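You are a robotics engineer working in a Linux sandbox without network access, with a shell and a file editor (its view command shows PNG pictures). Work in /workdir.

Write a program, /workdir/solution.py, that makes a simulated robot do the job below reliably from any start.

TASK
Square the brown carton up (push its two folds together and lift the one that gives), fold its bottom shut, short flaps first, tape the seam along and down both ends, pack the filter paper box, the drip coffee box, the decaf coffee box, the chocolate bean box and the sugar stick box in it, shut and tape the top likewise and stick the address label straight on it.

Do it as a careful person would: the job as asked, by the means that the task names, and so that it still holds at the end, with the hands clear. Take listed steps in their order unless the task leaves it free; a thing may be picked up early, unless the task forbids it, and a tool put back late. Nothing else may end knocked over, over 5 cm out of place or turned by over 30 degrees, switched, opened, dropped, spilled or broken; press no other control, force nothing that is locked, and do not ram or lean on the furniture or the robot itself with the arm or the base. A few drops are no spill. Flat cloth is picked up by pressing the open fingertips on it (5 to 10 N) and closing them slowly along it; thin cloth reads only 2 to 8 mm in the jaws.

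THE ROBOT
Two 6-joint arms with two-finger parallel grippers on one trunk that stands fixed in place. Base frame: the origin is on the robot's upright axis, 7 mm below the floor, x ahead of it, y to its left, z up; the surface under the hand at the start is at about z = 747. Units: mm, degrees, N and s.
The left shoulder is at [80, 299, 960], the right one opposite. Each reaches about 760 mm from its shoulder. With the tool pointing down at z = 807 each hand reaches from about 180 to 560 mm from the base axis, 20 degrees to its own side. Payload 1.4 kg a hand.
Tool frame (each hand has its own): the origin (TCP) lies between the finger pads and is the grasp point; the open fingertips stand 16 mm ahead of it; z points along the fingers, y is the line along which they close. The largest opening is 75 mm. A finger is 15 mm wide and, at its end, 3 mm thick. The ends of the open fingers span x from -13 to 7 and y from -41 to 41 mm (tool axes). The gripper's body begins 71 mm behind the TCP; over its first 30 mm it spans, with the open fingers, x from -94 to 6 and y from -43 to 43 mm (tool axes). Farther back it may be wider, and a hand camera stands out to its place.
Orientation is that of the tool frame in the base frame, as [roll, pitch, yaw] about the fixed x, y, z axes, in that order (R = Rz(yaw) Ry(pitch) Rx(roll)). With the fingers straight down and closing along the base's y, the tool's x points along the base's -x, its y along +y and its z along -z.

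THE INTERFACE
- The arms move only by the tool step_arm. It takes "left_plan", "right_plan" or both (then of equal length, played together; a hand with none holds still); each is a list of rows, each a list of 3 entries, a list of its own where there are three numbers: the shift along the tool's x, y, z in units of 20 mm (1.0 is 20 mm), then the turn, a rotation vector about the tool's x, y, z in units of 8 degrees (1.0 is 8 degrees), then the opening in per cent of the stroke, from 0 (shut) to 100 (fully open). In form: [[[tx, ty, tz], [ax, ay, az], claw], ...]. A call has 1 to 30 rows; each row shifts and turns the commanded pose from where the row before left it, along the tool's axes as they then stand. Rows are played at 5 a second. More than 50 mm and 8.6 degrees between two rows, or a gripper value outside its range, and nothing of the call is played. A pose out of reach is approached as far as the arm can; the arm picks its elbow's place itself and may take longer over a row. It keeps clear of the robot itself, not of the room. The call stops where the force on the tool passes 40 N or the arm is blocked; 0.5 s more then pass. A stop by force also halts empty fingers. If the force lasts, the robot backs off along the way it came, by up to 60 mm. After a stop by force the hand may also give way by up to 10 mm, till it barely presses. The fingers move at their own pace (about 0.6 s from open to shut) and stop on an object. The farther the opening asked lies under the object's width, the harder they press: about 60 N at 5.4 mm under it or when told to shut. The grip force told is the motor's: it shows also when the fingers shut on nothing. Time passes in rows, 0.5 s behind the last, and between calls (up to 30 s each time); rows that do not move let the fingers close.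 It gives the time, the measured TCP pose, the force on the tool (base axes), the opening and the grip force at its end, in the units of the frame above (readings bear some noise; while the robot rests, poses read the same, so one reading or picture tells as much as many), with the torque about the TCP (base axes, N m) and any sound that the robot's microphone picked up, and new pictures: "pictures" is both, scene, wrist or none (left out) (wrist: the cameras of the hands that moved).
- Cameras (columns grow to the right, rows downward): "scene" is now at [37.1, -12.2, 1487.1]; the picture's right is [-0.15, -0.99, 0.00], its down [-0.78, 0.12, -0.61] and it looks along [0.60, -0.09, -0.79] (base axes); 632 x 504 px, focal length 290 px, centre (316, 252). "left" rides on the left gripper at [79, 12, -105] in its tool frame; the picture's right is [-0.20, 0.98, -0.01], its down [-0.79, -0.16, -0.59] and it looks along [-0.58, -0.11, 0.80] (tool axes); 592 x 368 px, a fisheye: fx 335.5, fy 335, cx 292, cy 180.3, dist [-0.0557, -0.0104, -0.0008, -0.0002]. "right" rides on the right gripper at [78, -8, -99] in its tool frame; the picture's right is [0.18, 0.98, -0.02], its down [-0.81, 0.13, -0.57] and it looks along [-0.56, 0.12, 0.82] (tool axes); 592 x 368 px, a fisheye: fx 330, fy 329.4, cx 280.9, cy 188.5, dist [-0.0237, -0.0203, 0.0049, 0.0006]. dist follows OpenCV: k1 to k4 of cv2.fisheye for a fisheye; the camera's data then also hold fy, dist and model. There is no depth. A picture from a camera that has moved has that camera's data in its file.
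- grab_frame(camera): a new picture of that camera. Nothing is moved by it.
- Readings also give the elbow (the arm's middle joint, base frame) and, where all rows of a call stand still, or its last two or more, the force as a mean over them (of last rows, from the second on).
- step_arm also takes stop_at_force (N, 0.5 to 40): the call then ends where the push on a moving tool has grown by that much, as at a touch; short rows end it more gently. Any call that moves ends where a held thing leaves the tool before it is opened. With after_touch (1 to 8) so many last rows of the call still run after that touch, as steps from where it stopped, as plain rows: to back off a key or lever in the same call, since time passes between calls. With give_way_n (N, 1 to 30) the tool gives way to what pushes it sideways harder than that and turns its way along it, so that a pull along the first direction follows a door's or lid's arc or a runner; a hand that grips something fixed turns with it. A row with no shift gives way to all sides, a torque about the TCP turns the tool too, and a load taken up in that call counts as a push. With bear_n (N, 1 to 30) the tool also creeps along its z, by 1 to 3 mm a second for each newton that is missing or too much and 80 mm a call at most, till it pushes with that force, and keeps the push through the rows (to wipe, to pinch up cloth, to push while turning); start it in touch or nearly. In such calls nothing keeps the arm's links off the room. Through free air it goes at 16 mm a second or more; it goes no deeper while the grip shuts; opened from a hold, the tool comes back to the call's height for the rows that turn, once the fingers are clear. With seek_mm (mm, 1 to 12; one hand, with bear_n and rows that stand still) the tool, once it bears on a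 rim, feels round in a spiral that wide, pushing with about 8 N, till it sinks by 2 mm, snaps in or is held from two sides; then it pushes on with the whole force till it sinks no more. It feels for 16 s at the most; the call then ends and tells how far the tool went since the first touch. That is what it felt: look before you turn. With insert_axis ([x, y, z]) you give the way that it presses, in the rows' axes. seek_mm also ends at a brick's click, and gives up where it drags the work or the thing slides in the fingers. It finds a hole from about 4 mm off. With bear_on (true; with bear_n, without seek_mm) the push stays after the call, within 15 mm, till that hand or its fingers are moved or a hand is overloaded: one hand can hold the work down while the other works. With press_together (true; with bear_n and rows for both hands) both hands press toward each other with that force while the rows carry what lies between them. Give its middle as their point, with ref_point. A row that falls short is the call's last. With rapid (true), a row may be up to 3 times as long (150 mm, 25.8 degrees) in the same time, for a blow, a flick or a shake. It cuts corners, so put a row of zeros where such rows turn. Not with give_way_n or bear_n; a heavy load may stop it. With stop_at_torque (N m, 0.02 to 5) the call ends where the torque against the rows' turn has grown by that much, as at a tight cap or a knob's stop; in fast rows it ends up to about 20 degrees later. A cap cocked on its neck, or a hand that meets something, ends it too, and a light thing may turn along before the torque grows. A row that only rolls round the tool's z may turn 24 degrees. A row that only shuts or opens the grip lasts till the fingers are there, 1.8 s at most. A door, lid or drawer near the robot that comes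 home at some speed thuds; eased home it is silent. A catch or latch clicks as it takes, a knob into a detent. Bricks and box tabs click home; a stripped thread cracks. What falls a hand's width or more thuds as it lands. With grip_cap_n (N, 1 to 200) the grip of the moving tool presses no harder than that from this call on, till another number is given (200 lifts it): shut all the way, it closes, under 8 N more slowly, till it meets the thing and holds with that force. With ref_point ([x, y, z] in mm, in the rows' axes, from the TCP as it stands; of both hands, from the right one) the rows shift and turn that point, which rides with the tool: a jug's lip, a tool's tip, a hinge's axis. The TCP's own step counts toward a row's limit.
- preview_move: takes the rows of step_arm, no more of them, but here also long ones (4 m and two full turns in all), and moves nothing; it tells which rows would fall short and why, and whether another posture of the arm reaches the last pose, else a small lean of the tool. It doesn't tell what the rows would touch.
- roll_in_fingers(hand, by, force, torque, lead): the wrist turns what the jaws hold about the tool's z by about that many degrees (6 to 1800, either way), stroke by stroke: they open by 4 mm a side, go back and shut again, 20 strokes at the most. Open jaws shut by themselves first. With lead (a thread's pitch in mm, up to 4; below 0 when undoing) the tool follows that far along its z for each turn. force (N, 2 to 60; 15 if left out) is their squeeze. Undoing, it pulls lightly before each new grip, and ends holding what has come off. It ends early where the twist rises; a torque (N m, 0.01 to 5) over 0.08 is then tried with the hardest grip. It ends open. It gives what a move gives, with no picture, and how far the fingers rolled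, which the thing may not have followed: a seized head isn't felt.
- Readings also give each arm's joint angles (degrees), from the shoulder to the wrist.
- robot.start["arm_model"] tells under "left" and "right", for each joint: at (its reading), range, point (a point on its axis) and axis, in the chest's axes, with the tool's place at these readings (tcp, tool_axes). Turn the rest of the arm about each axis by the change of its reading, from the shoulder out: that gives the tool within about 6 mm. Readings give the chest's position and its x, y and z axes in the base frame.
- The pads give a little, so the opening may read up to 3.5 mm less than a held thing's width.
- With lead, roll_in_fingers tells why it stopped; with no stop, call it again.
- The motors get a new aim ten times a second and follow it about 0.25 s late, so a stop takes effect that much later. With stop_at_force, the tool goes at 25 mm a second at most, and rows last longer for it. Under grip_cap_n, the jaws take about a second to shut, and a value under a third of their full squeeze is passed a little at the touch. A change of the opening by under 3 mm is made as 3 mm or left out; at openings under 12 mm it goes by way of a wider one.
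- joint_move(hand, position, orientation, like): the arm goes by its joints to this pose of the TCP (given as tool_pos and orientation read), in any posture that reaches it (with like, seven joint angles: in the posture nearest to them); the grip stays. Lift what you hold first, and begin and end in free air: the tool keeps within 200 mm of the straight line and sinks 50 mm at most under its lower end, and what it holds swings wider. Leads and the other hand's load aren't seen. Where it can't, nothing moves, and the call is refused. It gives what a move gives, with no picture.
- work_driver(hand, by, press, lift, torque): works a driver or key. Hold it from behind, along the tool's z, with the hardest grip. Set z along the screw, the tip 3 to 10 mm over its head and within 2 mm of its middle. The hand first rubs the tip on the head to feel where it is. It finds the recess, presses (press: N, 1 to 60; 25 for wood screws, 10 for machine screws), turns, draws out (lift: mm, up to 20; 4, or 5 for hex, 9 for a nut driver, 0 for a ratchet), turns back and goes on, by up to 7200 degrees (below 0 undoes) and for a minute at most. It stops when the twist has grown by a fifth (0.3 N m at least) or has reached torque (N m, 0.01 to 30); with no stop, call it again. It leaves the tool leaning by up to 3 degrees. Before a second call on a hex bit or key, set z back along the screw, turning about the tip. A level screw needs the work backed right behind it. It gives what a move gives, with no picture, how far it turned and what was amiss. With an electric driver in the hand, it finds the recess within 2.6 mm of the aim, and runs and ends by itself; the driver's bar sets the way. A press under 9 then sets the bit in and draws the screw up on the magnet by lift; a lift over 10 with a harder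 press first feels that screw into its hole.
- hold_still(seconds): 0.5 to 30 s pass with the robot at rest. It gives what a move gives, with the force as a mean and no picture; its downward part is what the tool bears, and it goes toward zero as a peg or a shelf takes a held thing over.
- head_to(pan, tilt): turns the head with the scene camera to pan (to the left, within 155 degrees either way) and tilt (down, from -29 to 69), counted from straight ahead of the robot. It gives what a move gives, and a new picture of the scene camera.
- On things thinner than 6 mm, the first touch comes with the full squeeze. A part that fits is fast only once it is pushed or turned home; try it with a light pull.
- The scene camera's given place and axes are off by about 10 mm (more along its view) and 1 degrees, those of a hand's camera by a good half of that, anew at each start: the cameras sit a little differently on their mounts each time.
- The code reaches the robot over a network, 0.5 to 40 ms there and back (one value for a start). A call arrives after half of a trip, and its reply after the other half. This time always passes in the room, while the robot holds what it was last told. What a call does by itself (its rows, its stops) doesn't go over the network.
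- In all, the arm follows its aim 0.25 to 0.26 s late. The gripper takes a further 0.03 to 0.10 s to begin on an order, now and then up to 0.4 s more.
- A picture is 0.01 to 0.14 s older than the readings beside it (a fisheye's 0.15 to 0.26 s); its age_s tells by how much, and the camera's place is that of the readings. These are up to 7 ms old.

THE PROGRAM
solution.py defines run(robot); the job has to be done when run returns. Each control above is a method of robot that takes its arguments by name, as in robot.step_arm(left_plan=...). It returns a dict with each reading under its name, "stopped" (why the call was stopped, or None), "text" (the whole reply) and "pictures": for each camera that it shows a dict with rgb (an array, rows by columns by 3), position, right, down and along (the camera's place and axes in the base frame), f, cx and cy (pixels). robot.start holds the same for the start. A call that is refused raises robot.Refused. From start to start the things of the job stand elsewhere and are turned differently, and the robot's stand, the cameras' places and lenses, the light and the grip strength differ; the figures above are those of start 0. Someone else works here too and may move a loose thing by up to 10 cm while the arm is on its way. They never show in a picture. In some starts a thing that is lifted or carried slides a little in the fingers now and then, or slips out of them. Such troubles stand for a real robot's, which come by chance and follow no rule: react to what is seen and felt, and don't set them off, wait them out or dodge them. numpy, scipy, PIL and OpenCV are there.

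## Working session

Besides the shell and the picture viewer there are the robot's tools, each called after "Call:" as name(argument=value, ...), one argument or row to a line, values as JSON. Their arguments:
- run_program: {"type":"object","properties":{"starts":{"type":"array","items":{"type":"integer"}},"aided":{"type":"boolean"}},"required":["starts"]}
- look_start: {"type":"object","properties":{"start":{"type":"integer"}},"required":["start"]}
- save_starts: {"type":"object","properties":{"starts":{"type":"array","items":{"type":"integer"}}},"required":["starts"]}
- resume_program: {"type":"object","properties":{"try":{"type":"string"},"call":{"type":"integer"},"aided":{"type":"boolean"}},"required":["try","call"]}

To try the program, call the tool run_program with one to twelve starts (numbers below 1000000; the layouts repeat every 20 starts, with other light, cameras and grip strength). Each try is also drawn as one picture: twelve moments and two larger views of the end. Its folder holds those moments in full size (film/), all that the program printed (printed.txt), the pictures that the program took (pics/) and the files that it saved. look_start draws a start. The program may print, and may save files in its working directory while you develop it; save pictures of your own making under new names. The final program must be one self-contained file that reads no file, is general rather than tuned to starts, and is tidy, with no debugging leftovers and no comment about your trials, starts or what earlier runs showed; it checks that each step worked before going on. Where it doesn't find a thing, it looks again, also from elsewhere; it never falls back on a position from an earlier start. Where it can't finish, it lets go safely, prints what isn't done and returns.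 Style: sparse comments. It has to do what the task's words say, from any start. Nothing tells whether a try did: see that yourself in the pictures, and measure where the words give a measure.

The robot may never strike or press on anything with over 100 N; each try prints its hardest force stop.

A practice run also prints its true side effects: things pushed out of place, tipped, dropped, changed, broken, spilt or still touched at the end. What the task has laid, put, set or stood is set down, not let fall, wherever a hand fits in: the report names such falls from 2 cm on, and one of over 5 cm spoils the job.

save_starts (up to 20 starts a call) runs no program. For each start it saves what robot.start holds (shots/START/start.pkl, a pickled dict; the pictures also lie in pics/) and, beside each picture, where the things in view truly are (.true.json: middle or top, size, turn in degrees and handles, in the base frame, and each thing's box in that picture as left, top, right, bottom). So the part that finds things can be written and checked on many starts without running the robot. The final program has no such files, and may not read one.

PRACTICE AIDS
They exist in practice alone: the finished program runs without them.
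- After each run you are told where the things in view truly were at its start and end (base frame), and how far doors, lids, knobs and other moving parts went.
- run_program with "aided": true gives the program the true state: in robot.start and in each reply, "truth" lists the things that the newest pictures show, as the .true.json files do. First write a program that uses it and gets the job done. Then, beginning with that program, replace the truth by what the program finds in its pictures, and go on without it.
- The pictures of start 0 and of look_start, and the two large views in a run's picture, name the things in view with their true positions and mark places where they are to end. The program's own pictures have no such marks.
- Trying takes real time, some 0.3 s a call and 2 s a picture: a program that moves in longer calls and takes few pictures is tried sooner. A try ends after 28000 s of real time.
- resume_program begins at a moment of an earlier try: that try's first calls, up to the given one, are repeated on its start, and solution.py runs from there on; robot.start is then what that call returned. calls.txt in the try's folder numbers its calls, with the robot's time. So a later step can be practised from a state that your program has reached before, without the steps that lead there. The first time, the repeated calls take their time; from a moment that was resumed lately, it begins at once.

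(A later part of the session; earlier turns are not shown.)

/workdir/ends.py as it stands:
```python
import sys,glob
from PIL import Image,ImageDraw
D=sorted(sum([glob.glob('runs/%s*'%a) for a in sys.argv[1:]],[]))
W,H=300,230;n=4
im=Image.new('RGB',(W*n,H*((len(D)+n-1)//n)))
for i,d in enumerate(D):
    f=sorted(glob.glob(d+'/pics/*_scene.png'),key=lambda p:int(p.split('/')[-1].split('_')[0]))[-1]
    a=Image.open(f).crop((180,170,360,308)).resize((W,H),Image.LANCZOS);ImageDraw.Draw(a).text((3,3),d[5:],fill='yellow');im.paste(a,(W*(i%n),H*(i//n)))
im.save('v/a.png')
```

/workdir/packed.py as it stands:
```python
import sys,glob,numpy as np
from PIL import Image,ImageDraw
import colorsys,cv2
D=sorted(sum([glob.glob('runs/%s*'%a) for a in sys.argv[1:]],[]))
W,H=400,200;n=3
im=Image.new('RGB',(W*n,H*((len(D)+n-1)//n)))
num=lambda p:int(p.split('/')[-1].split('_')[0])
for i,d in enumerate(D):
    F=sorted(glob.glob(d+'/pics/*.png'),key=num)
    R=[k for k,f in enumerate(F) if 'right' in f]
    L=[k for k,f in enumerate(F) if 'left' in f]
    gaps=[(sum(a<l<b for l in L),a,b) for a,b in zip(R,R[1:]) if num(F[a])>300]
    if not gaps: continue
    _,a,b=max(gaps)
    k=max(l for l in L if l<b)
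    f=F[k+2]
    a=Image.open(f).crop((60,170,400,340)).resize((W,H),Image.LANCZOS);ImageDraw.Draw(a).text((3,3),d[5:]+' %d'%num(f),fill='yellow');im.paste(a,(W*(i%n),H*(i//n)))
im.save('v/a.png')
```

View /workdir/v/b.png

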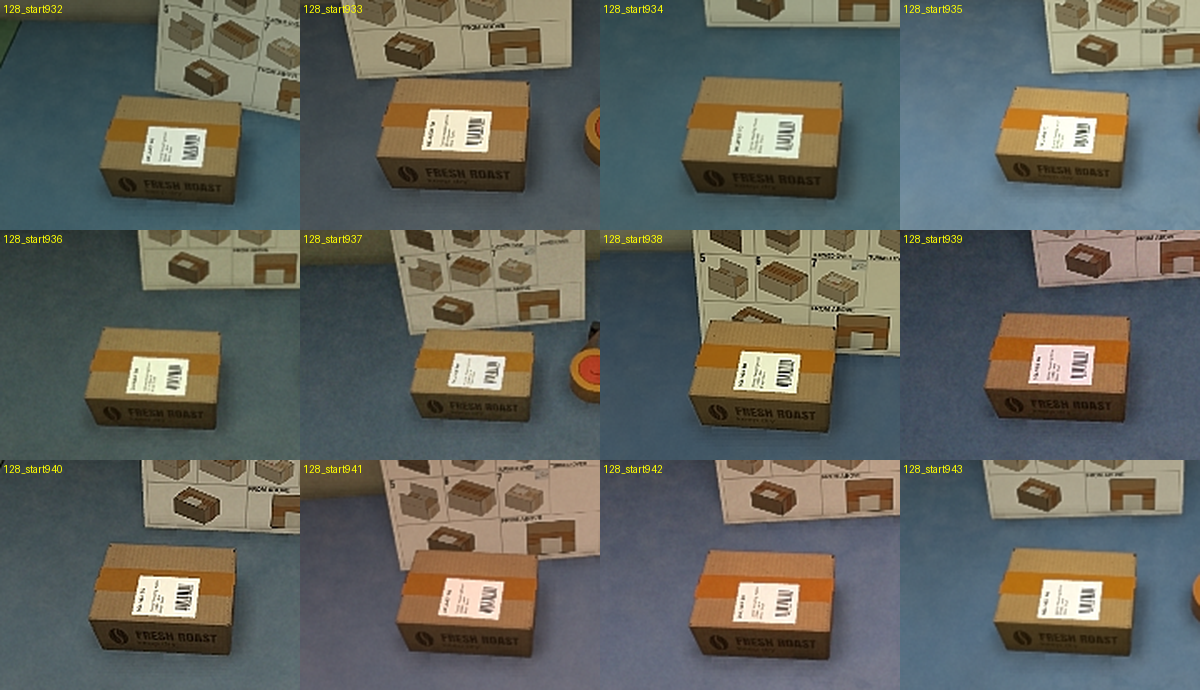

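View /workdir/v/a.png

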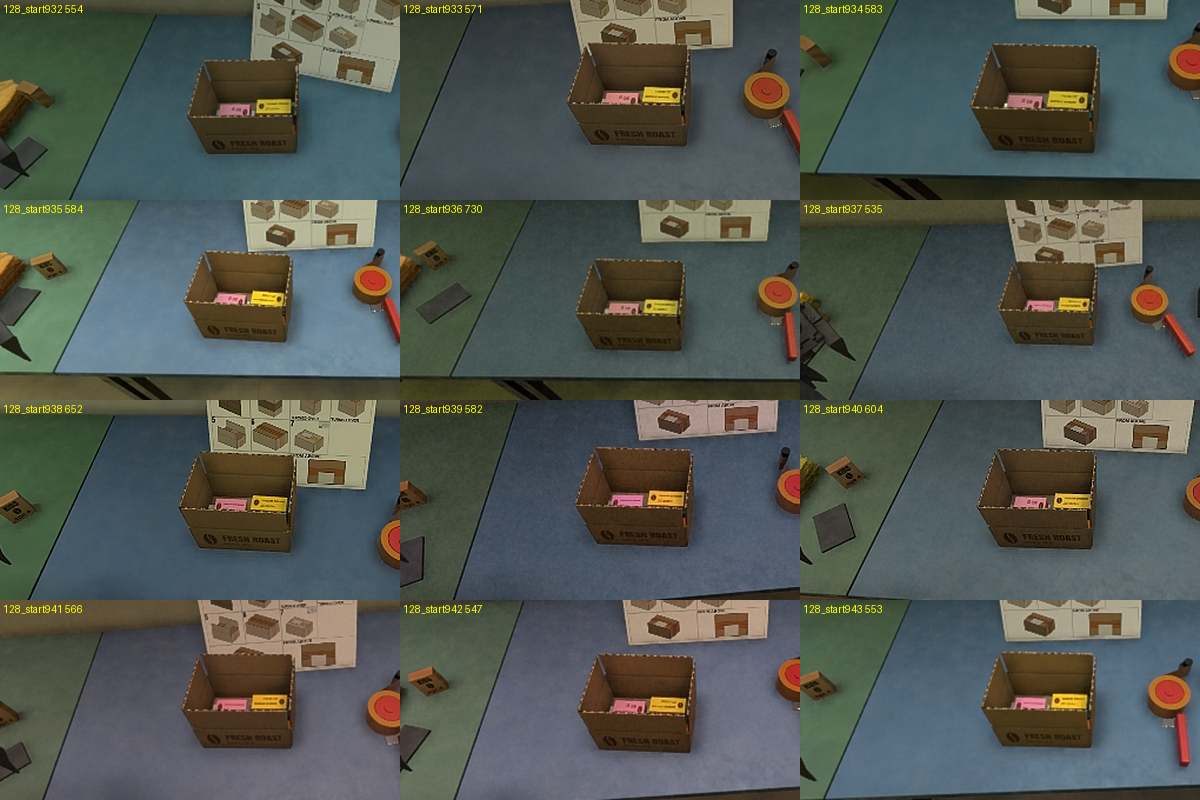

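Call:
run_program(
  starts=[944,945,946,947,948,949,950,951],
)

```text
start 944: the program ran to its end; ended at 1593 s after 792 calls; force stops 0; side effects: none; picture: runs/129_start944/film.png
truly, at the start (base frame, mm): brown carton middle [342.0, 140.0, 749.0], turned -76.0 degrees; filter paper box middle [582.0, 485.0, 761.0], turned -145.0 degrees; brown carton inside top [298.0, 130.0, 826.0], turned -76.0 degrees; drip coffee box middle [590.0, 333.0, 767.0], turned 47.0 degrees; decaf coffee box middle [332.0, 370.0, 767.0], turned 13.0 degrees; chocolate bean box middle [457.0, 396.0, 764.0], turned -18.0 degrees; sugar stick box middle [462.0, 328.0, 762.0], turned 176.0 degrees; address label middle [307.0, -377.0, 822.0], turned -80.0 degrees; brown carton back bottom flap middle [291.0, -27.0, 758.0], turned to 0.0 degrees (shut 90.0, open 0.0); brown carton back wall middle [378.0, -5.0, 758.0], turned to 178.0 degrees (shut 90.0, open 0.0); brown carton front bottom flap middle [255.0, 119.0, 749.0], turned to 0.0 degrees (shut 90.0, open 0.0); brown carton left bottom flap middle [251.0, 154.0, 756.0], turned to 0.0 degrees (shut 90.0, open 0.0); brown carton left wall middle [333.0, 174.0, 756.0], turned to 2.0 degrees (shut 90.0, open 0.0); brown carton back top flap middle [464.0, 16.0, 758.0], turned to 0.0 degrees (shut 90.0, open 0.0); brown carton left top flap middle [416.0, 195.0, 756.0], turned to 0.0 degrees (shut 90.0, open 0.0); brown carton front top flap middle [428.0, 162.0, 749.0], turned to 0.0 degrees (shut 90.0, open 0.0)
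truly, at the end (base frame, mm): address label middle [458.0, 103.0, 852.0], turned -3.0 degrees; label feeder middle [339.0, -372.0, 785.0], turned -80.0 degrees; roast sample tin middle [418.0, -685.0, 778.0], turned -89.0 degrees; roast sample tin middle [419.0, -760.0, 778.0], turned -89.0 degrees; slate coaster middle [412.0, 759.0, 751.0], turned -38.0 degrees; riser knob middle [507.0, -679.0, 756.0], turned -89.0 degrees; brown carton left top flap middle [489.0, 182.0, 847.0], turned to 90.0 degrees (shut 90.0, open 0.0)
truly, parts that move: brown carton back bottom flap turns from 90 (shut) to 0 (open) degrees: 0 at the start, -1.4 to 90.6 on the way, 90.1 at the end; brown carton back wall turns from 90 (shut) to 0 (open) degrees: 178 at the start, 45 to 178 on the way, 88.9 at the end; brown carton front bottom flap turns from 90 (shut) to 0 (open) degrees: 0 at the start, -4.2 to 90.6 on the way, 90.1 at the end; brown carton left bottom flap turns from 90 (shut) to 0 (open) degrees: 0 at the start, 0 to 166.3 on the way, 90 at the end; brown carton left wall turns from 90 (shut) to 0 (open) degrees: 2 at the start, 2 to 110.9 on the way, 91.1 at the end; brown carton back top flap turns from 90 (shut) to 0 (open) degrees: 0 at the start, -0.1 to 90.3 on the way, 90.3 at the end; brown carton left top flap turns from 90 (shut) to 0 (open) degrees: 0 at the start, 0 to 110.9 on the way, 90 at the end; brown carton front top flap turns from 90 (shut) to 0 (open) degrees: 0 at the start, -0.2 to 90.3 on the way, 90.2 at the end
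The carton is packed, taped and labelled.

start 945: the program ran to its end; ended at 2094 s after 1068 calls; force stops 0; side effects: none; picture: runs/129_start945/film.png
truly, at the start (base frame, mm): brown carton middle [448.0, -3.0, 747.0], turned -103.0 degrees; filter paper box middle [717.0, 216.0, 759.0], turned 69.0 degrees; brown carton inside top [405.0, 7.0, 823.0], turned -103.0 degrees; drip coffee box middle [381.0, 185.0, 765.0], turned -86.0 degrees; decaf coffee box middle [511.0, 231.0, 765.0], turned 34.0 degrees; chocolate bean box middle [672.0, 30.0, 762.0], turned 59.0 degrees; sugar stick box middle [629.0, -82.0, 760.0], turned 164.0 degrees; address label middle [453.0, -534.0, 820.0], turned -120.0 degrees; brown carton back bottom flap middle [329.0, -130.0, 756.0], turned to 0.0 degrees (shut 90.0, open 0.0); brown carton right bottom flap middle [325.0, -165.0, 749.0], turned to -0.0 degrees (shut 90.0, open 0.0); brown carton back wall middle [415.0, -149.0, 756.0], turned to 178.0 degrees (shut 90.0, open 0.0); brown carton front bottom flap middle [362.0, 16.0, 747.0], turned to 0.0 degrees (shut 90.0, open 0.0); brown carton left bottom flap middle [373.0, 50.0, 753.0], turned to 0.0 degrees (shut 90.0, open 0.0); brown carton back top flap middle [502.0, -169.0, 756.0], turned to 0.0 degrees (shut 90.0, open 0.0); brown carton left wall middle [456.0, 31.0, 753.0], turned to 2.0 degrees (shut 90.0, open 0.0); brown carton front top flap middle [535.0, -23.0, 747.0], turned to 0.0 degrees (shut 90.0, open 0.0)
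truly, at the end (base frame, mm): address label middle [460.0, 102.0, 850.0], turned -6.0 degrees; label feeder middle [481.0, -551.0, 782.0], turned -120.0 degrees; red tape gun middle [491.0, -361.0, 774.0], turned -11.0 degrees; roast sample tin middle [328.0, -820.0, 776.0], turned -97.0 degrees; slate coaster middle [509.0, 678.0, 749.0], turned -33.0 degrees
truly, parts that move: brown carton back bottom flap turns from 90 (shut) to 0 (open) degrees: 0 at the start, -1.4 to 90.7 on the way, 90 at the end; brown carton right bottom flap turns from 90 (shut) to 0 (open) degrees: -0 at the start, -0 to 168.7 on the way, 89.7 at the end; brown carton back wall turns from 90 (shut) to 0 (open) degrees: 178 at the start, 45 to 178 on the way, 89 at the end; brown carton front bottom flap turns from 90 (shut) to 0 (open) degrees: 0 at the start, -4.8 to 90.6 on the way, 90 at the end; brown carton left bottom flap turns from 90 (shut) to 0 (open) degrees: 0 at the start, 0 to 165.6 on the way, 89.9 at the end; brown carton back top flap turns from 90 (shut) to 0 (open) degrees: 0 at the start, 0 to 90.3 on the way, 90.2 at the end; brown carton left wall turns from 90 (shut) to 0 (open) degrees: 2 at the start, 2 to 135 on the way, 92.4 at the end; brown carton front top flap turns from 90 (shut) to 0 (open) degrees: 0 at the start, -0.2 to 90.3 on the way, 90.2 at the end
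Trouble: the tape does not take on the carton.
Trouble: stopped in row 1 (left hand): the held thing left the tool; the commanded pose is now the measured one.
Trouble: the tape gun's roller has lost its way on the carton.
The carton is packed, taped and labelled.

start 946: the program ran to its end; ended at 1695 s after 835 calls; force stops 0; side effects: none; picture: runs/129_start946/film.png
truly, at the start (base frame, mm): brown carton middle [415.0, 77.0, 738.0], turned -81.0 degrees; filter paper box middle [663.0, 354.0, 750.0], turned 68.0 degrees; brown carton inside top [371.0, 70.0, 814.0], turned -81.0 degrees; drip coffee box middle [302.0, 304.0, 756.0], turned 71.0 degrees; decaf coffee box middle [536.0, 330.0, 756.0], turned 80.0 degrees; chocolate bean box middle [607.0, -2.0, 753.0], turned -75.0 degrees; sugar stick box middle [418.0, 398.0, 751.0], turned -88.0 degrees; address label middle [374.0, -393.0, 811.0], turned -118.0 degrees; label feeder middle [403.0, -408.0, 773.0], turned -118.0 degrees; slate coaster middle [433.0, 709.0, 740.0], turned 44.0 degrees; red tape gun middle [447.0, -233.0, 765.0], turned -10.0 degrees; brown carton right bottom flap middle [359.0, -119.0, 740.0], turned to -0.0 degrees (shut 90.0, open 0.0); roast sample tin middle [378.0, -723.0, 767.0], turned -91.0 degrees; brown carton back bottom flap middle [350.0, -85.0, 747.0], turned to 0.0 degrees (shut 90.0, open 0.0); brown carton right wall middle [443.0, -106.0, 740.0], turned to 2.0 degrees (shut 90.0, open 0.0); riser knob middle [468.0, -720.0, 745.0], turned -91.0 degrees
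truly, at the end (base frame, mm): address label middle [460.0, 101.0, 841.0], turned -3.0 degrees; label feeder middle [403.0, -408.0, 773.0], turned -118.0 degrees; roast sample tin middle [378.0, -723.0, 767.0], turned -91.0 degrees; slate coaster middle [433.0, 709.0, 740.0], turned 44.0 degrees; roast sample tin middle [376.0, -798.0, 767.0], turned -91.0 degrees; red tape gun middle [450.0, -229.0, 765.0], turned -8.0 degrees; riser knob middle [468.0, -720.0, 745.0], turned -91.0 degrees; brown carton left top flap middle [490.0, 180.0, 835.0], turned to 90.0 degrees (shut 90.0, open 0.0)
truly, parts that move: brown carton right bottom flap turns from 90 (shut) to 0 (open) degrees: -0 at the start, -0 to 168.4 on the way, 89.7 at the end; brown carton back bottom flap turns from 90 (shut) to 0 (open) degrees: 0 at the start, -1.5 to 90.8 on the way, 90 at the end; brown carton right wall turns from 90 (shut) to 0 (open) degrees: 2 at the start, 2 to 135 on the way, 91.2 at the end; brown carton left wall turns from 90 (shut) to 0 (open) degrees: 2 at the start, 2 to 135 on the way, 91.2 at the end; brown carton left bottom flap turns from 90 (shut) to 0 (open) degrees: 0 at the start, 0 to 162.4 on the way, 89.9 at the end; brown carton left top flap turns from 90 (shut) to 0 (open) degrees: 0 at the start, 0 to 109.9 on the way, 90 at the end; brown carton front bottom flap turns from 90 (shut) to 0 (open) degrees: 0 at the start, -0.6 to 90.8 on the way, 90 at the end; brown carton front top flap turns from 90 (shut) to 0 (open) degrees: 0 at the start, -0.2 to 90.3 on the way, 90.2 at the end
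Trouble: stopped in row 5 (left hand): the held thing left the tool; the commanded pose is now the measured one.
Trouble: the decaf coffee box does not go down into its place.
The carton is packed, taped and labelled.

start 947: the program ran to its end; ended at 1631 s after 789 calls; force stops 0; side effects: none; picture: runs/129_start947/film.png
truly, at the start (base frame, mm): filter paper box middle [532.0, 593.0, 747.0], turned 11.0 degrees; brown carton inside top [494.0, 243.0, 812.0], turned -117.0 degrees; drip coffee box middle [362.0, 331.0, 753.0], turned 91.0 degrees; decaf coffee box middle [548.0, 450.0, 753.0], turned -42.0 degrees; chocolate bean box middle [418.0, 573.0, 750.0], turned -76.0 degrees; sugar stick box middle [717.0, 562.0, 748.0], turned -6.0 degrees; address label middle [415.0, -304.0, 808.0], turned -100.0 degrees; brown carton right bottom flap middle [373.0, 98.0, 738.0], turned to -0.0 degrees (shut 90.0, open 0.0); brown carton back bottom flap middle [386.0, 131.0, 744.0], turned to 0.0 degrees (shut 90.0, open 0.0); brown carton back wall middle [464.0, 90.0, 744.0], turned to 178.0 degrees (shut 90.0, open 0.0); brown carton back top flap middle [543.0, 49.0, 744.0], turned to 0.0 degrees (shut 90.0, open 0.0); brown carton front bottom flap middle [454.0, 264.0, 735.0], turned to 0.0 degrees (shut 90.0, open 0.0); red tape gun middle [556.0, -143.0, 762.0], turned -24.0 degrees; label feeder middle [448.0, -310.0, 771.0], turned -100.0 degrees; brown carton left bottom flap middle [474.0, 293.0, 742.0], turned to 0.0 degrees (shut 90.0, open 0.0); brown carton left wall middle [549.0, 254.0, 742.0], turned to 2.0 degrees (shut 90.0, open 0.0)
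truly, at the end (base frame, mm): address label middle [459.0, 98.0, 838.0], turned -3.0 degrees; label feeder middle [448.0, -310.0, 771.0], turned -100.0 degrees; roast sample tin middle [479.0, -610.0, 764.0], turned -90.0 degrees; roast sample tin middle [479.0, -685.0, 764.0], turned -90.0 degrees
truly, parts that move: brown carton right bottom flap turns from 90 (shut) to 0 (open) degrees: -0 at the start, -0 to 167.9 on the way, 89.7 at the end; brown carton back bottom flap turns from 90 (shut) to 0 (open) degrees: 0 at the start, -1.9 to 90.6 on the way, 90.1 at the end; brown carton back wall turns from 90 (shut) to 0 (open) degrees: 178 at the start, 45 to 178 on the way, 88.9 at the end; brown carton back top flap turns from 90 (shut) to 0 (open) degrees: 0 at the start, -1.4 to 90.3 on the way, 90.3 at the end; brown carton front bottom flap turns from 90 (shut) to 0 (open) degrees: 0 at the start, -1.5 to 90.6 on the way, 90.1 at the end; brown carton left bottom flap turns from 90 (shut) to 0 (open) degrees: 0 at the start, 0 to 168 on the way, 89.9 at the end; brown carton left wall turns from 90 (shut) to 0 (open) degrees: 2 at the start, 2 to 135 on the way, 91.1 at the end; brown carton left top flap turns from 90 (shut) to 0 (open) degrees: 0 at the start, 0 to 111.6 on the way, 90 at the end
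The carton is packed, taped and labelled.

start 948: the program ran to its end; ended at 1619 s after 769 calls; force stops 0; side effects: none; picture: runs/129_start948/film.png
truly, at the start (base frame, mm): filter paper box middle [657.0, -17.0, 763.0], turned 79.0 degrees; brown carton inside top [455.0, 143.0, 827.0], turned -115.0 degrees; drip coffee box middle [442.0, 455.0, 769.0], turned -165.0 degrees; decaf coffee box middle [717.0, 367.0, 769.0], turned -49.0 degrees; chocolate bean box middle [690.0, 193.0, 766.0], turned 107.0 degrees; sugar stick box middle [381.0, 359.0, 764.0], turned 69.0 degrees; address label middle [367.0, -433.0, 824.0], turned -115.0 degrees; label feeder middle [397.0, -447.0, 786.0], turned -115.0 degrees; brown carton left bottom flap middle [434.0, 192.0, 757.0], turned to 0.0 degrees (shut 90.0, open 0.0); brown carton front bottom flap middle [415.0, 161.0, 750.0], turned to 0.0 degrees (shut 90.0, open 0.0); red tape gun middle [463.0, -267.0, 778.0], turned -16.0 degrees; brown carton left wall middle [511.0, 156.0, 757.0], turned to 2.0 degrees (shut 90.0, open 0.0); brown carton back bottom flap middle [353.0, 25.0, 760.0], turned to 0.0 degrees (shut 90.0, open 0.0); brown carton right bottom flap middle [341.0, -8.0, 753.0], turned to -0.0 degrees (shut 90.0, open 0.0); brown carton back wall middle [433.0, -12.0, 760.0], turned to 178.0 degrees (shut 90.0, open 0.0); brown carton left top flap middle [588.0, 120.0, 757.0], turned to 0.0 degrees (shut 90.0, open 0.0)
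truly, at the end (base frame, mm): address label middle [462.0, 98.0, 854.0], turned -3.0 degrees; label feeder middle [397.0, -447.0, 786.0], turned -115.0 degrees; roast sample tin middle [421.0, -752.0, 780.0], turned -92.0 degrees; red tape gun middle [473.0, -267.0, 778.0], turned -14.0 degrees; brown carton left top flap middle [493.0, 177.0, 848.0], turned to 90.0 degrees (shut 90.0, open 0.0)
truly, parts that move: brown carton left bottom flap turns from 90 (shut) to 0 (open) degrees: 0 at the start, 0 to 164.7 on the way, 90 at the end; brown carton front bottom flap turns from 90 (shut) to 0 (open) degrees: 0 at the start, -4.9 to 90.8 on the way, 90.1 at the end; brown carton left wall turns from 90 (shut) to 0 (open) degrees: 2 at the start, 2 to 135 on the way, 91.1 at the end; brown carton back bottom flap turns from 90 (shut) to 0 (open) degrees: 0 at the start, -1.4 to 90.9 on the way, 90.1 at the end; brown carton right bottom flap turns from 90 (shut) to 0 (open) degrees: -0 at the start, -0 to 168.4 on the way, 89.8 at the end; brown carton back wall turns from 90 (shut) to 0 (open) degrees: 178 at the start, 45 to 178 on the way, 88.9 at the end; brown carton left top flap turns from 90 (shut) to 0 (open) degrees: 0 at the start, 0 to 109.8 on the way, 90 at the end; brown carton right wall turns from 90 (shut) to 0 (open) degrees: 2 at the start, 2 to 135 on the way, 91.1 at the end
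The carton is packed, taped and labelled.

start 949: the program ran to its end; ended at 1553 s after 770 calls; force stops 0; side effects: none; picture: runs/129_start949/film.png
truly, at the start (base frame, mm): brown carton middle [363.0, 143.0, 735.0], turned -99.0 degrees; filter paper box middle [401.0, 447.0, 748.0], turned -178.0 degrees; brown carton inside top [319.0, 150.0, 812.0], turned -99.0 degrees; drip coffee box middle [313.0, 530.0, 754.0], turned -75.0 degrees; decaf coffee box middle [257.0, 357.0, 754.0], turned -156.0 degrees; chocolate bean box middle [587.0, 394.0, 751.0], turned 56.0 degrees; sugar stick box middle [446.0, 344.0, 749.0], turned -65.0 degrees; address label middle [416.0, -350.0, 809.0], turned -72.0 degrees; brown carton back bottom flap middle [252.0, 9.0, 745.0], turned to 0.0 degrees (shut 90.0, open 0.0); brown carton back wall middle [340.0, -5.0, 745.0], turned to 178.0 degrees (shut 90.0, open 0.0); brown carton front bottom flap middle [276.0, 157.0, 735.0], turned to 0.0 degrees (shut 90.0, open 0.0); brown carton left bottom flap middle [285.0, 191.0, 742.0], turned to 0.0 degrees (shut 90.0, open 0.0); brown carton back top flap middle [427.0, -19.0, 745.0], turned to 0.0 degrees (shut 90.0, open 0.0); brown carton left wall middle [369.0, 178.0, 742.0], turned to 2.0 degrees (shut 90.0, open 0.0); brown carton front top flap middle [451.0, 129.0, 735.0], turned to 0.0 degrees (shut 90.0, open 0.0); brown carton left top flap middle [453.0, 164.0, 742.0], turned to 0.0 degrees (shut 90.0, open 0.0)
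truly, at the end (base frame, mm): address label middle [459.0, 97.0, 839.0], turned -3.0 degrees; roast sample tin middle [405.0, -665.0, 765.0], turned -87.0 degrees; label feeder middle [447.0, -340.0, 771.0], turned -72.0 degrees; roast sample tin middle [409.0, -740.0, 765.0], turned -87.0 degrees; riser knob middle [495.0, -656.0, 743.0], turned -87.0 degrees; brown carton left top flap middle [489.0, 177.0, 833.0], turned to 90.0 degrees (shut 90.0, open 0.0); slate coaster middle [311.0, 827.0, 738.0], turned -36.0 degrees; riser knob middle [498.0, -709.0, 743.0], turned -87.0 degrees
truly, parts that move: brown carton back bottom flap turns from 90 (shut) to 0 (open) degrees: 0 at the start, -1.4 to 90.6 on the way, 90.1 at the end; brown carton back wall turns from 90 (shut) to 0 (open) degrees: 178 at the start, 45 to 178 on the way, 88.9 at the end; brown carton front bottom flap turns from 90 (shut) to 0 (open) degrees: 0 at the start, -5.2 to 90.6 on the way, 90.1 at the end; brown carton left bottom flap turns from 90 (shut) to 0 (open) degrees: 0 at the start, 0 to 164.3 on the way, 89.9 at the end; brown carton back top flap turns from 90 (shut) to 0 (open) degrees: 0 at the start, -0.1 to 90.3 on the way, 90.3 at the end; brown carton left wall turns from 90 (shut) to 0 (open) degrees: 2 at the start, 2 to 106.8 on the way, 92.4 at the end; brown carton front top flap turns from 90 (shut) to 0 (open) degrees: 0 at the start, -0.6 to 90.3 on the way, 90.2 at the end; brown carton left top flap turns from 90 (shut) to 0 (open) degrees: 0 at the start, 0 to 110.7 on the way, 90 at the end
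The carton is packed, taped and labelled.

start 950: the program ran to its end; ended at 1676 s after 806 calls; force stops 0; side effects: none; picture: runs/129_start950/film.png
truly, at the start (base frame, mm): brown carton middle [391.0, 27.0, 739.0], turned -94.0 degrees; filter paper box middle [277.0, 240.0, 751.0], turned 21.0 degrees; brown carton inside top [347.0, 30.0, 816.0], turned -94.0 degrees; drip coffee box middle [318.0, 398.0, 757.0], turned 101.0 degrees; decaf coffee box middle [520.0, 273.0, 757.0], turned -7.0 degrees; chocolate bean box middle [475.0, 165.0, 754.0], turned -22.0 degrees; sugar stick box middle [514.0, 363.0, 752.0], turned 55.0 degrees; address label middle [320.0, -512.0, 812.0], turned -88.0 degrees; brown carton back bottom flap middle [291.0, -116.0, 748.0], turned to 0.0 degrees (shut 90.0, open 0.0); brown carton front bottom flap middle [303.0, 34.0, 739.0], turned to 0.0 degrees (shut 90.0, open 0.0); brown carton left bottom flap middle [309.0, 68.0, 746.0], turned to 0.0 degrees (shut 90.0, open 0.0); brown carton back wall middle [380.0, -123.0, 748.0], turned to 178.0 degrees (shut 90.0, open 0.0); brown carton left wall middle [394.0, 62.0, 746.0], turned to 2.0 degrees (shut 90.0, open 0.0); brown carton back top flap middle [468.0, -129.0, 748.0], turned to 0.0 degrees (shut 90.0, open 0.0); brown carton front top flap middle [480.0, 20.0, 739.0], turned to 0.0 degrees (shut 90.0, open 0.0); brown carton left top flap middle [479.0, 55.0, 746.0], turned to 0.0 degrees (shut 90.0, open 0.0)
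truly, at the end (base frame, mm): address label middle [459.0, 95.0, 842.0], turned -5.0 degrees; label feeder middle [353.0, -510.0, 775.0], turned -88.0 degrees; red tape gun middle [377.0, -296.0, 766.0], turned -2.0 degrees; slate coaster middle [395.0, 657.0, 741.0], turned -47.0 degrees; roast sample tin middle [231.0, -794.0, 768.0], turned -96.0 degrees; riser knob middle [321.0, -800.0, 746.0], turned -96.0 degrees; riser post middle [404.0, -816.0, 799.0], turned -96.0 degrees; roast sample tin middle [223.0, -869.0, 768.0], turned -96.0 degrees; brown carton left top flap middle [493.0, 175.0, 837.0], turned to 90.0 degrees (shut 90.0, open 0.0)
truly, parts that move: brown carton back bottom flap turns from 90 (shut) to 0 (open) degrees: 0 at the start, -1.4 to 90.6 on the way, 90.1 at the end; brown carton front bottom flap turns from 90 (shut) to 0 (open) degrees: 0 at the start, -5.3 to 90.6 on the way, 90.1 at the end; brown carton left bottom flap turns from 90 (shut) to 0 (open) degrees: 0 at the start, 0 to 164.6 on the way, 90 at the end; brown carton back wall turns from 90 (shut) to 0 (open) degrees: 178 at the start, 47 to 178 on the way, 88.9 at the end; brown carton left wall turns from 90 (shut) to 0 (open) degrees: 2 at the start, 2 to 133 on the way, 91.1 at the end; brown carton back top flap turns from 90 (shut) to 0 (open) degrees: 0 at the start, -0.1 to 90.3 on the way, 90.3 at the end; brown carton front top flap turns from 90 (shut) to 0 (open) degrees: 0 at the start, -0.1 to 90.3 on the way, 90.2 at the end; brown carton left top flap turns from 90 (shut) to 0 (open) degrees: 0 at the start, 0 to 110.1 on the way, 90 at the end
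The carton is packed, taped and labelled.

start 951: the program ran to its end; ended at 1520 s after 762 calls; force stops 0; side effects: none; picture: runs/129_start951/film.png
truly, at the start (base frame, mm): brown carton middle [444.0, 29.0, 750.0], turned -73.0 degrees; filter paper box middle [346.0, 245.0, 763.0], turned -111.0 degrees; brown carton inside top [401.0, 16.0, 827.0], turned -73.0 degrees; drip coffee box middle [657.0, 179.0, 769.0], turned -15.0 degrees; decaf coffee box middle [597.0, 368.0, 769.0], turned -159.0 degrees; chocolate bean box middle [488.0, 391.0, 766.0], turned 97.0 degrees; sugar stick box middle [517.0, 215.0, 764.0], turned 179.0 degrees; address label middle [537.0, -470.0, 824.0], turned -102.0 degrees; brown carton back bottom flap middle [403.0, -141.0, 760.0], turned to 0.0 degrees (shut 90.0, open 0.0); brown carton front bottom flap middle [359.0, 3.0, 750.0], turned to 0.0 degrees (shut 90.0, open 0.0); brown carton left bottom flap middle [352.0, 37.0, 757.0], turned to 0.0 degrees (shut 90.0, open 0.0); brown carton back wall middle [488.0, -114.0, 760.0], turned to 178.0 degrees (shut 90.0, open 0.0); brown carton left wall middle [434.0, 62.0, 757.0], turned to 2.0 degrees (shut 90.0, open 0.0); brown carton back top flap middle [573.0, -88.0, 760.0], turned to 0.0 degrees (shut 90.0, open 0.0); red tape gun middle [493.0, -291.0, 778.0], turned 3.0 degrees; brown carton front top flap middle [529.0, 55.0, 750.0], turned to 0.0 degrees (shut 90.0, open 0.0)
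truly, at the end (base frame, mm): address label middle [461.0, 102.0, 854.0], turned -1.0 degrees; slate coaster middle [421.0, 711.0, 753.0], turned -52.0 degrees; label feeder middle [570.0, -477.0, 786.0], turned -102.0 degrees; roast sample tin middle [396.0, -780.0, 780.0], turned -92.0 degrees; red tape gun middle [496.0, -288.0, 778.0], turned 5.0 degrees; brown carton left top flap middle [489.0, 181.0, 848.0], turned to 90.0 degrees (shut 90.0, open 0.0)
truly, parts that move: brown carton back bottom flap turns from 90 (shut) to 0 (open) degrees: 0 at the start, -1.8 to 90.7 on the way, 90.1 at the end; brown carton front bottom flap turns from 90 (shut) to 0 (open) degrees: 0 at the start, -4.6 to 90.6 on the way, 90.1 at the end; brown carton left bottom flap turns from 90 (shut) to 0 (open) degrees: 0 at the start, 0 to 164.8 on the way, 90 at the end; brown carton back wall turns from 90 (shut) to 0 (open) degrees: 178 at the start, 45 to 178 on the way, 88.8 at the end; brown carton left wall turns from 90 (shut) to 0 (open) degrees: 2 at the start, 2 to 135 on the way, 91.2 at the end; brown carton back top flap turns from 90 (shut) to 0 (open) degrees: 0 at the start, 0 to 90.3 on the way, 90.3 at the end; brown carton front top flap turns from 90 (shut) to 0 (open) degrees: 0 at the start, -0.1 to 90.3 on the way, 90.2 at the end; brown carton left top flap turns from 90 (shut) to 0 (open) degrees: 0 at the start, 0 to 111.8 on the way, 90 at the end
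The carton is packed, taped and labelled.
```

```bash
cd /workdir && python3 ends.py 129; cp v/a.png v/b.png; python3 packed.py 129; cmp solution.py runs/129_start944/solution.py && cmp solution.py runs/128_start932/solution.py && echo same; python3 lint.py solution.py all; grep -n "^import\|^from\|#" solution.py; grep -nc "truth\|pickle\|/workdir\|[^_a-z]open(" solution.py; grep -n "print(" solution.py; awk '{print length}' solution.py | sort -n | tail -1
```

```text
same
unused ['run']
4:import copy
5:import itertools
6:import math
7:import re
9:import cv2
10:import numpy as np
11:from scipy.linalg import block_diag
12:from scipy.optimize import minimize
13:from scipy.spatial import ConvexHull
14:from scipy.spatial.distance import cdist
15:from scipy.spatial.transform import Rotation
73:# Filled in by the calibration: how each arm's foot and joints lie off their readings.
940:# How it can lie on the table: hub up, plate up, and three ways on edge.
981:# Hue, saturation and lightness ranges, in log chromaticity about the camera's white.
1004:        # A pale wall may pass for white here, but the robot's own grey plate is in view.
2220:# Across, along and above the table, in the carton: one at its left end, two side by side at its right, two on top.
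2222:# Where each had best wait on the table, so that there is room for all.
2630:# On the near flap and along the seam, as the instruction sheet shows.
0
349:            print("The %s arm keeps its last aim: %s" % (hand, refusal))
1110:def footprint(points):
1120:            middle, length, _ = footprint(on_table(cell, view, outline, height))
2929:            print("Trouble: %s." % trouble)
2938:            print("Not done: %s." % ", ".join(name for name, _ in STEPS[i:]))
2940:    print("The carton is packed, taped and labelled.")
159
```

View /workdir/v/b.png

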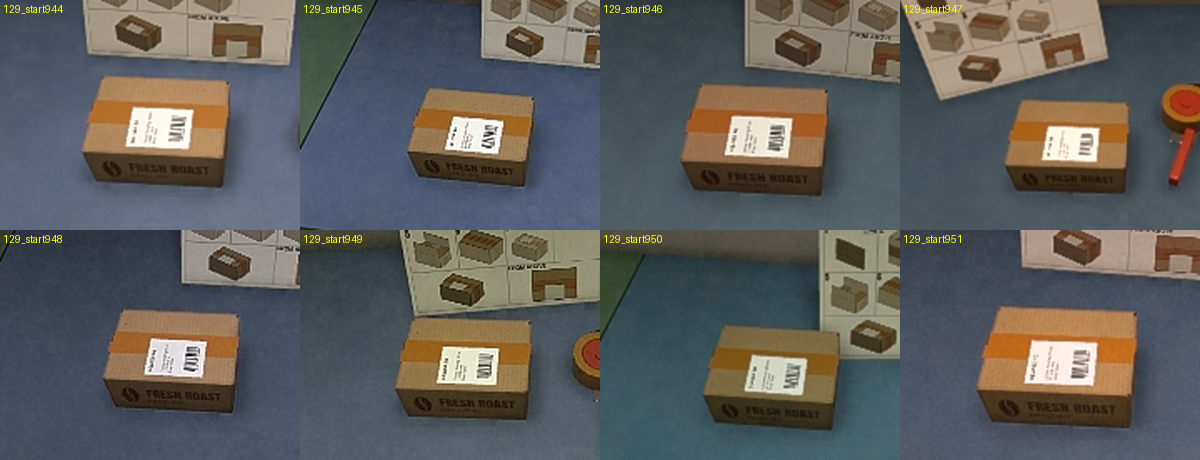

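View /workdir/v/a.png

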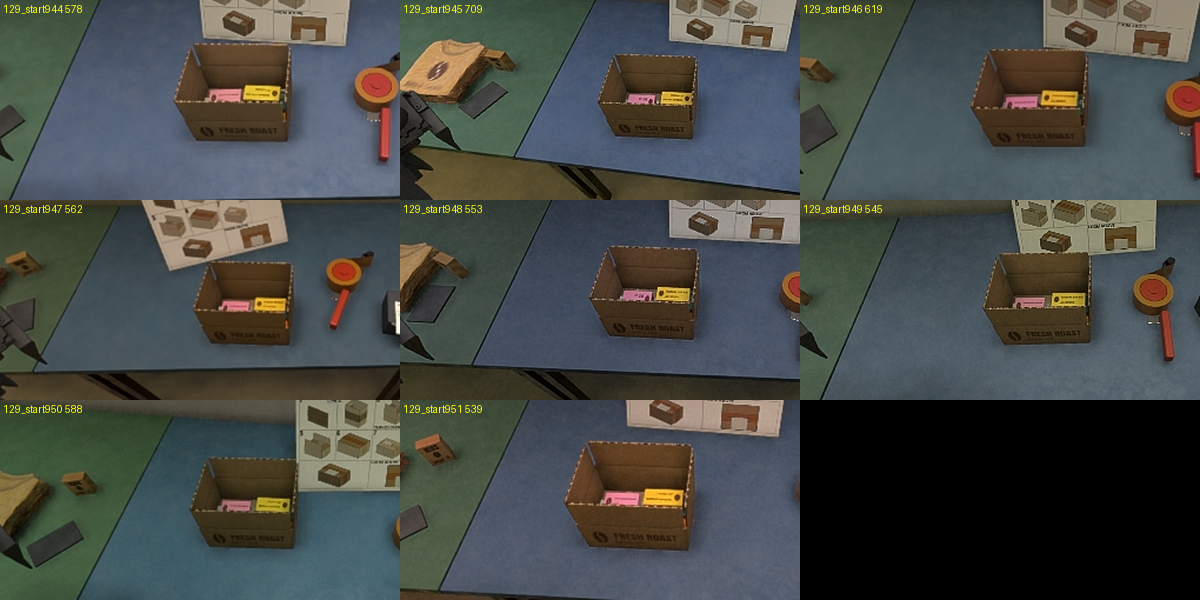

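View /workdir/runs/129_start945/film.png

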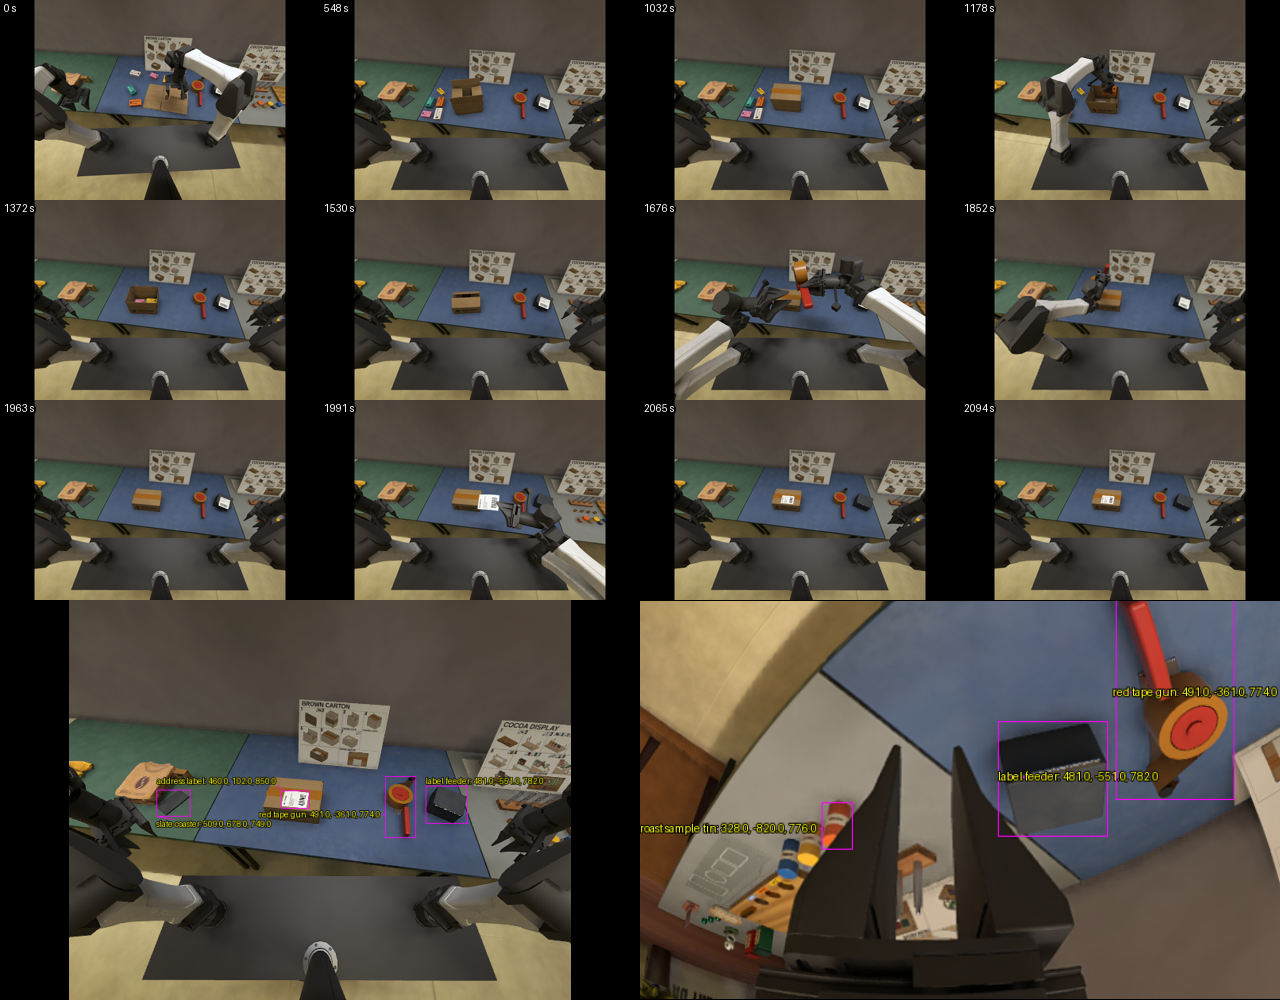

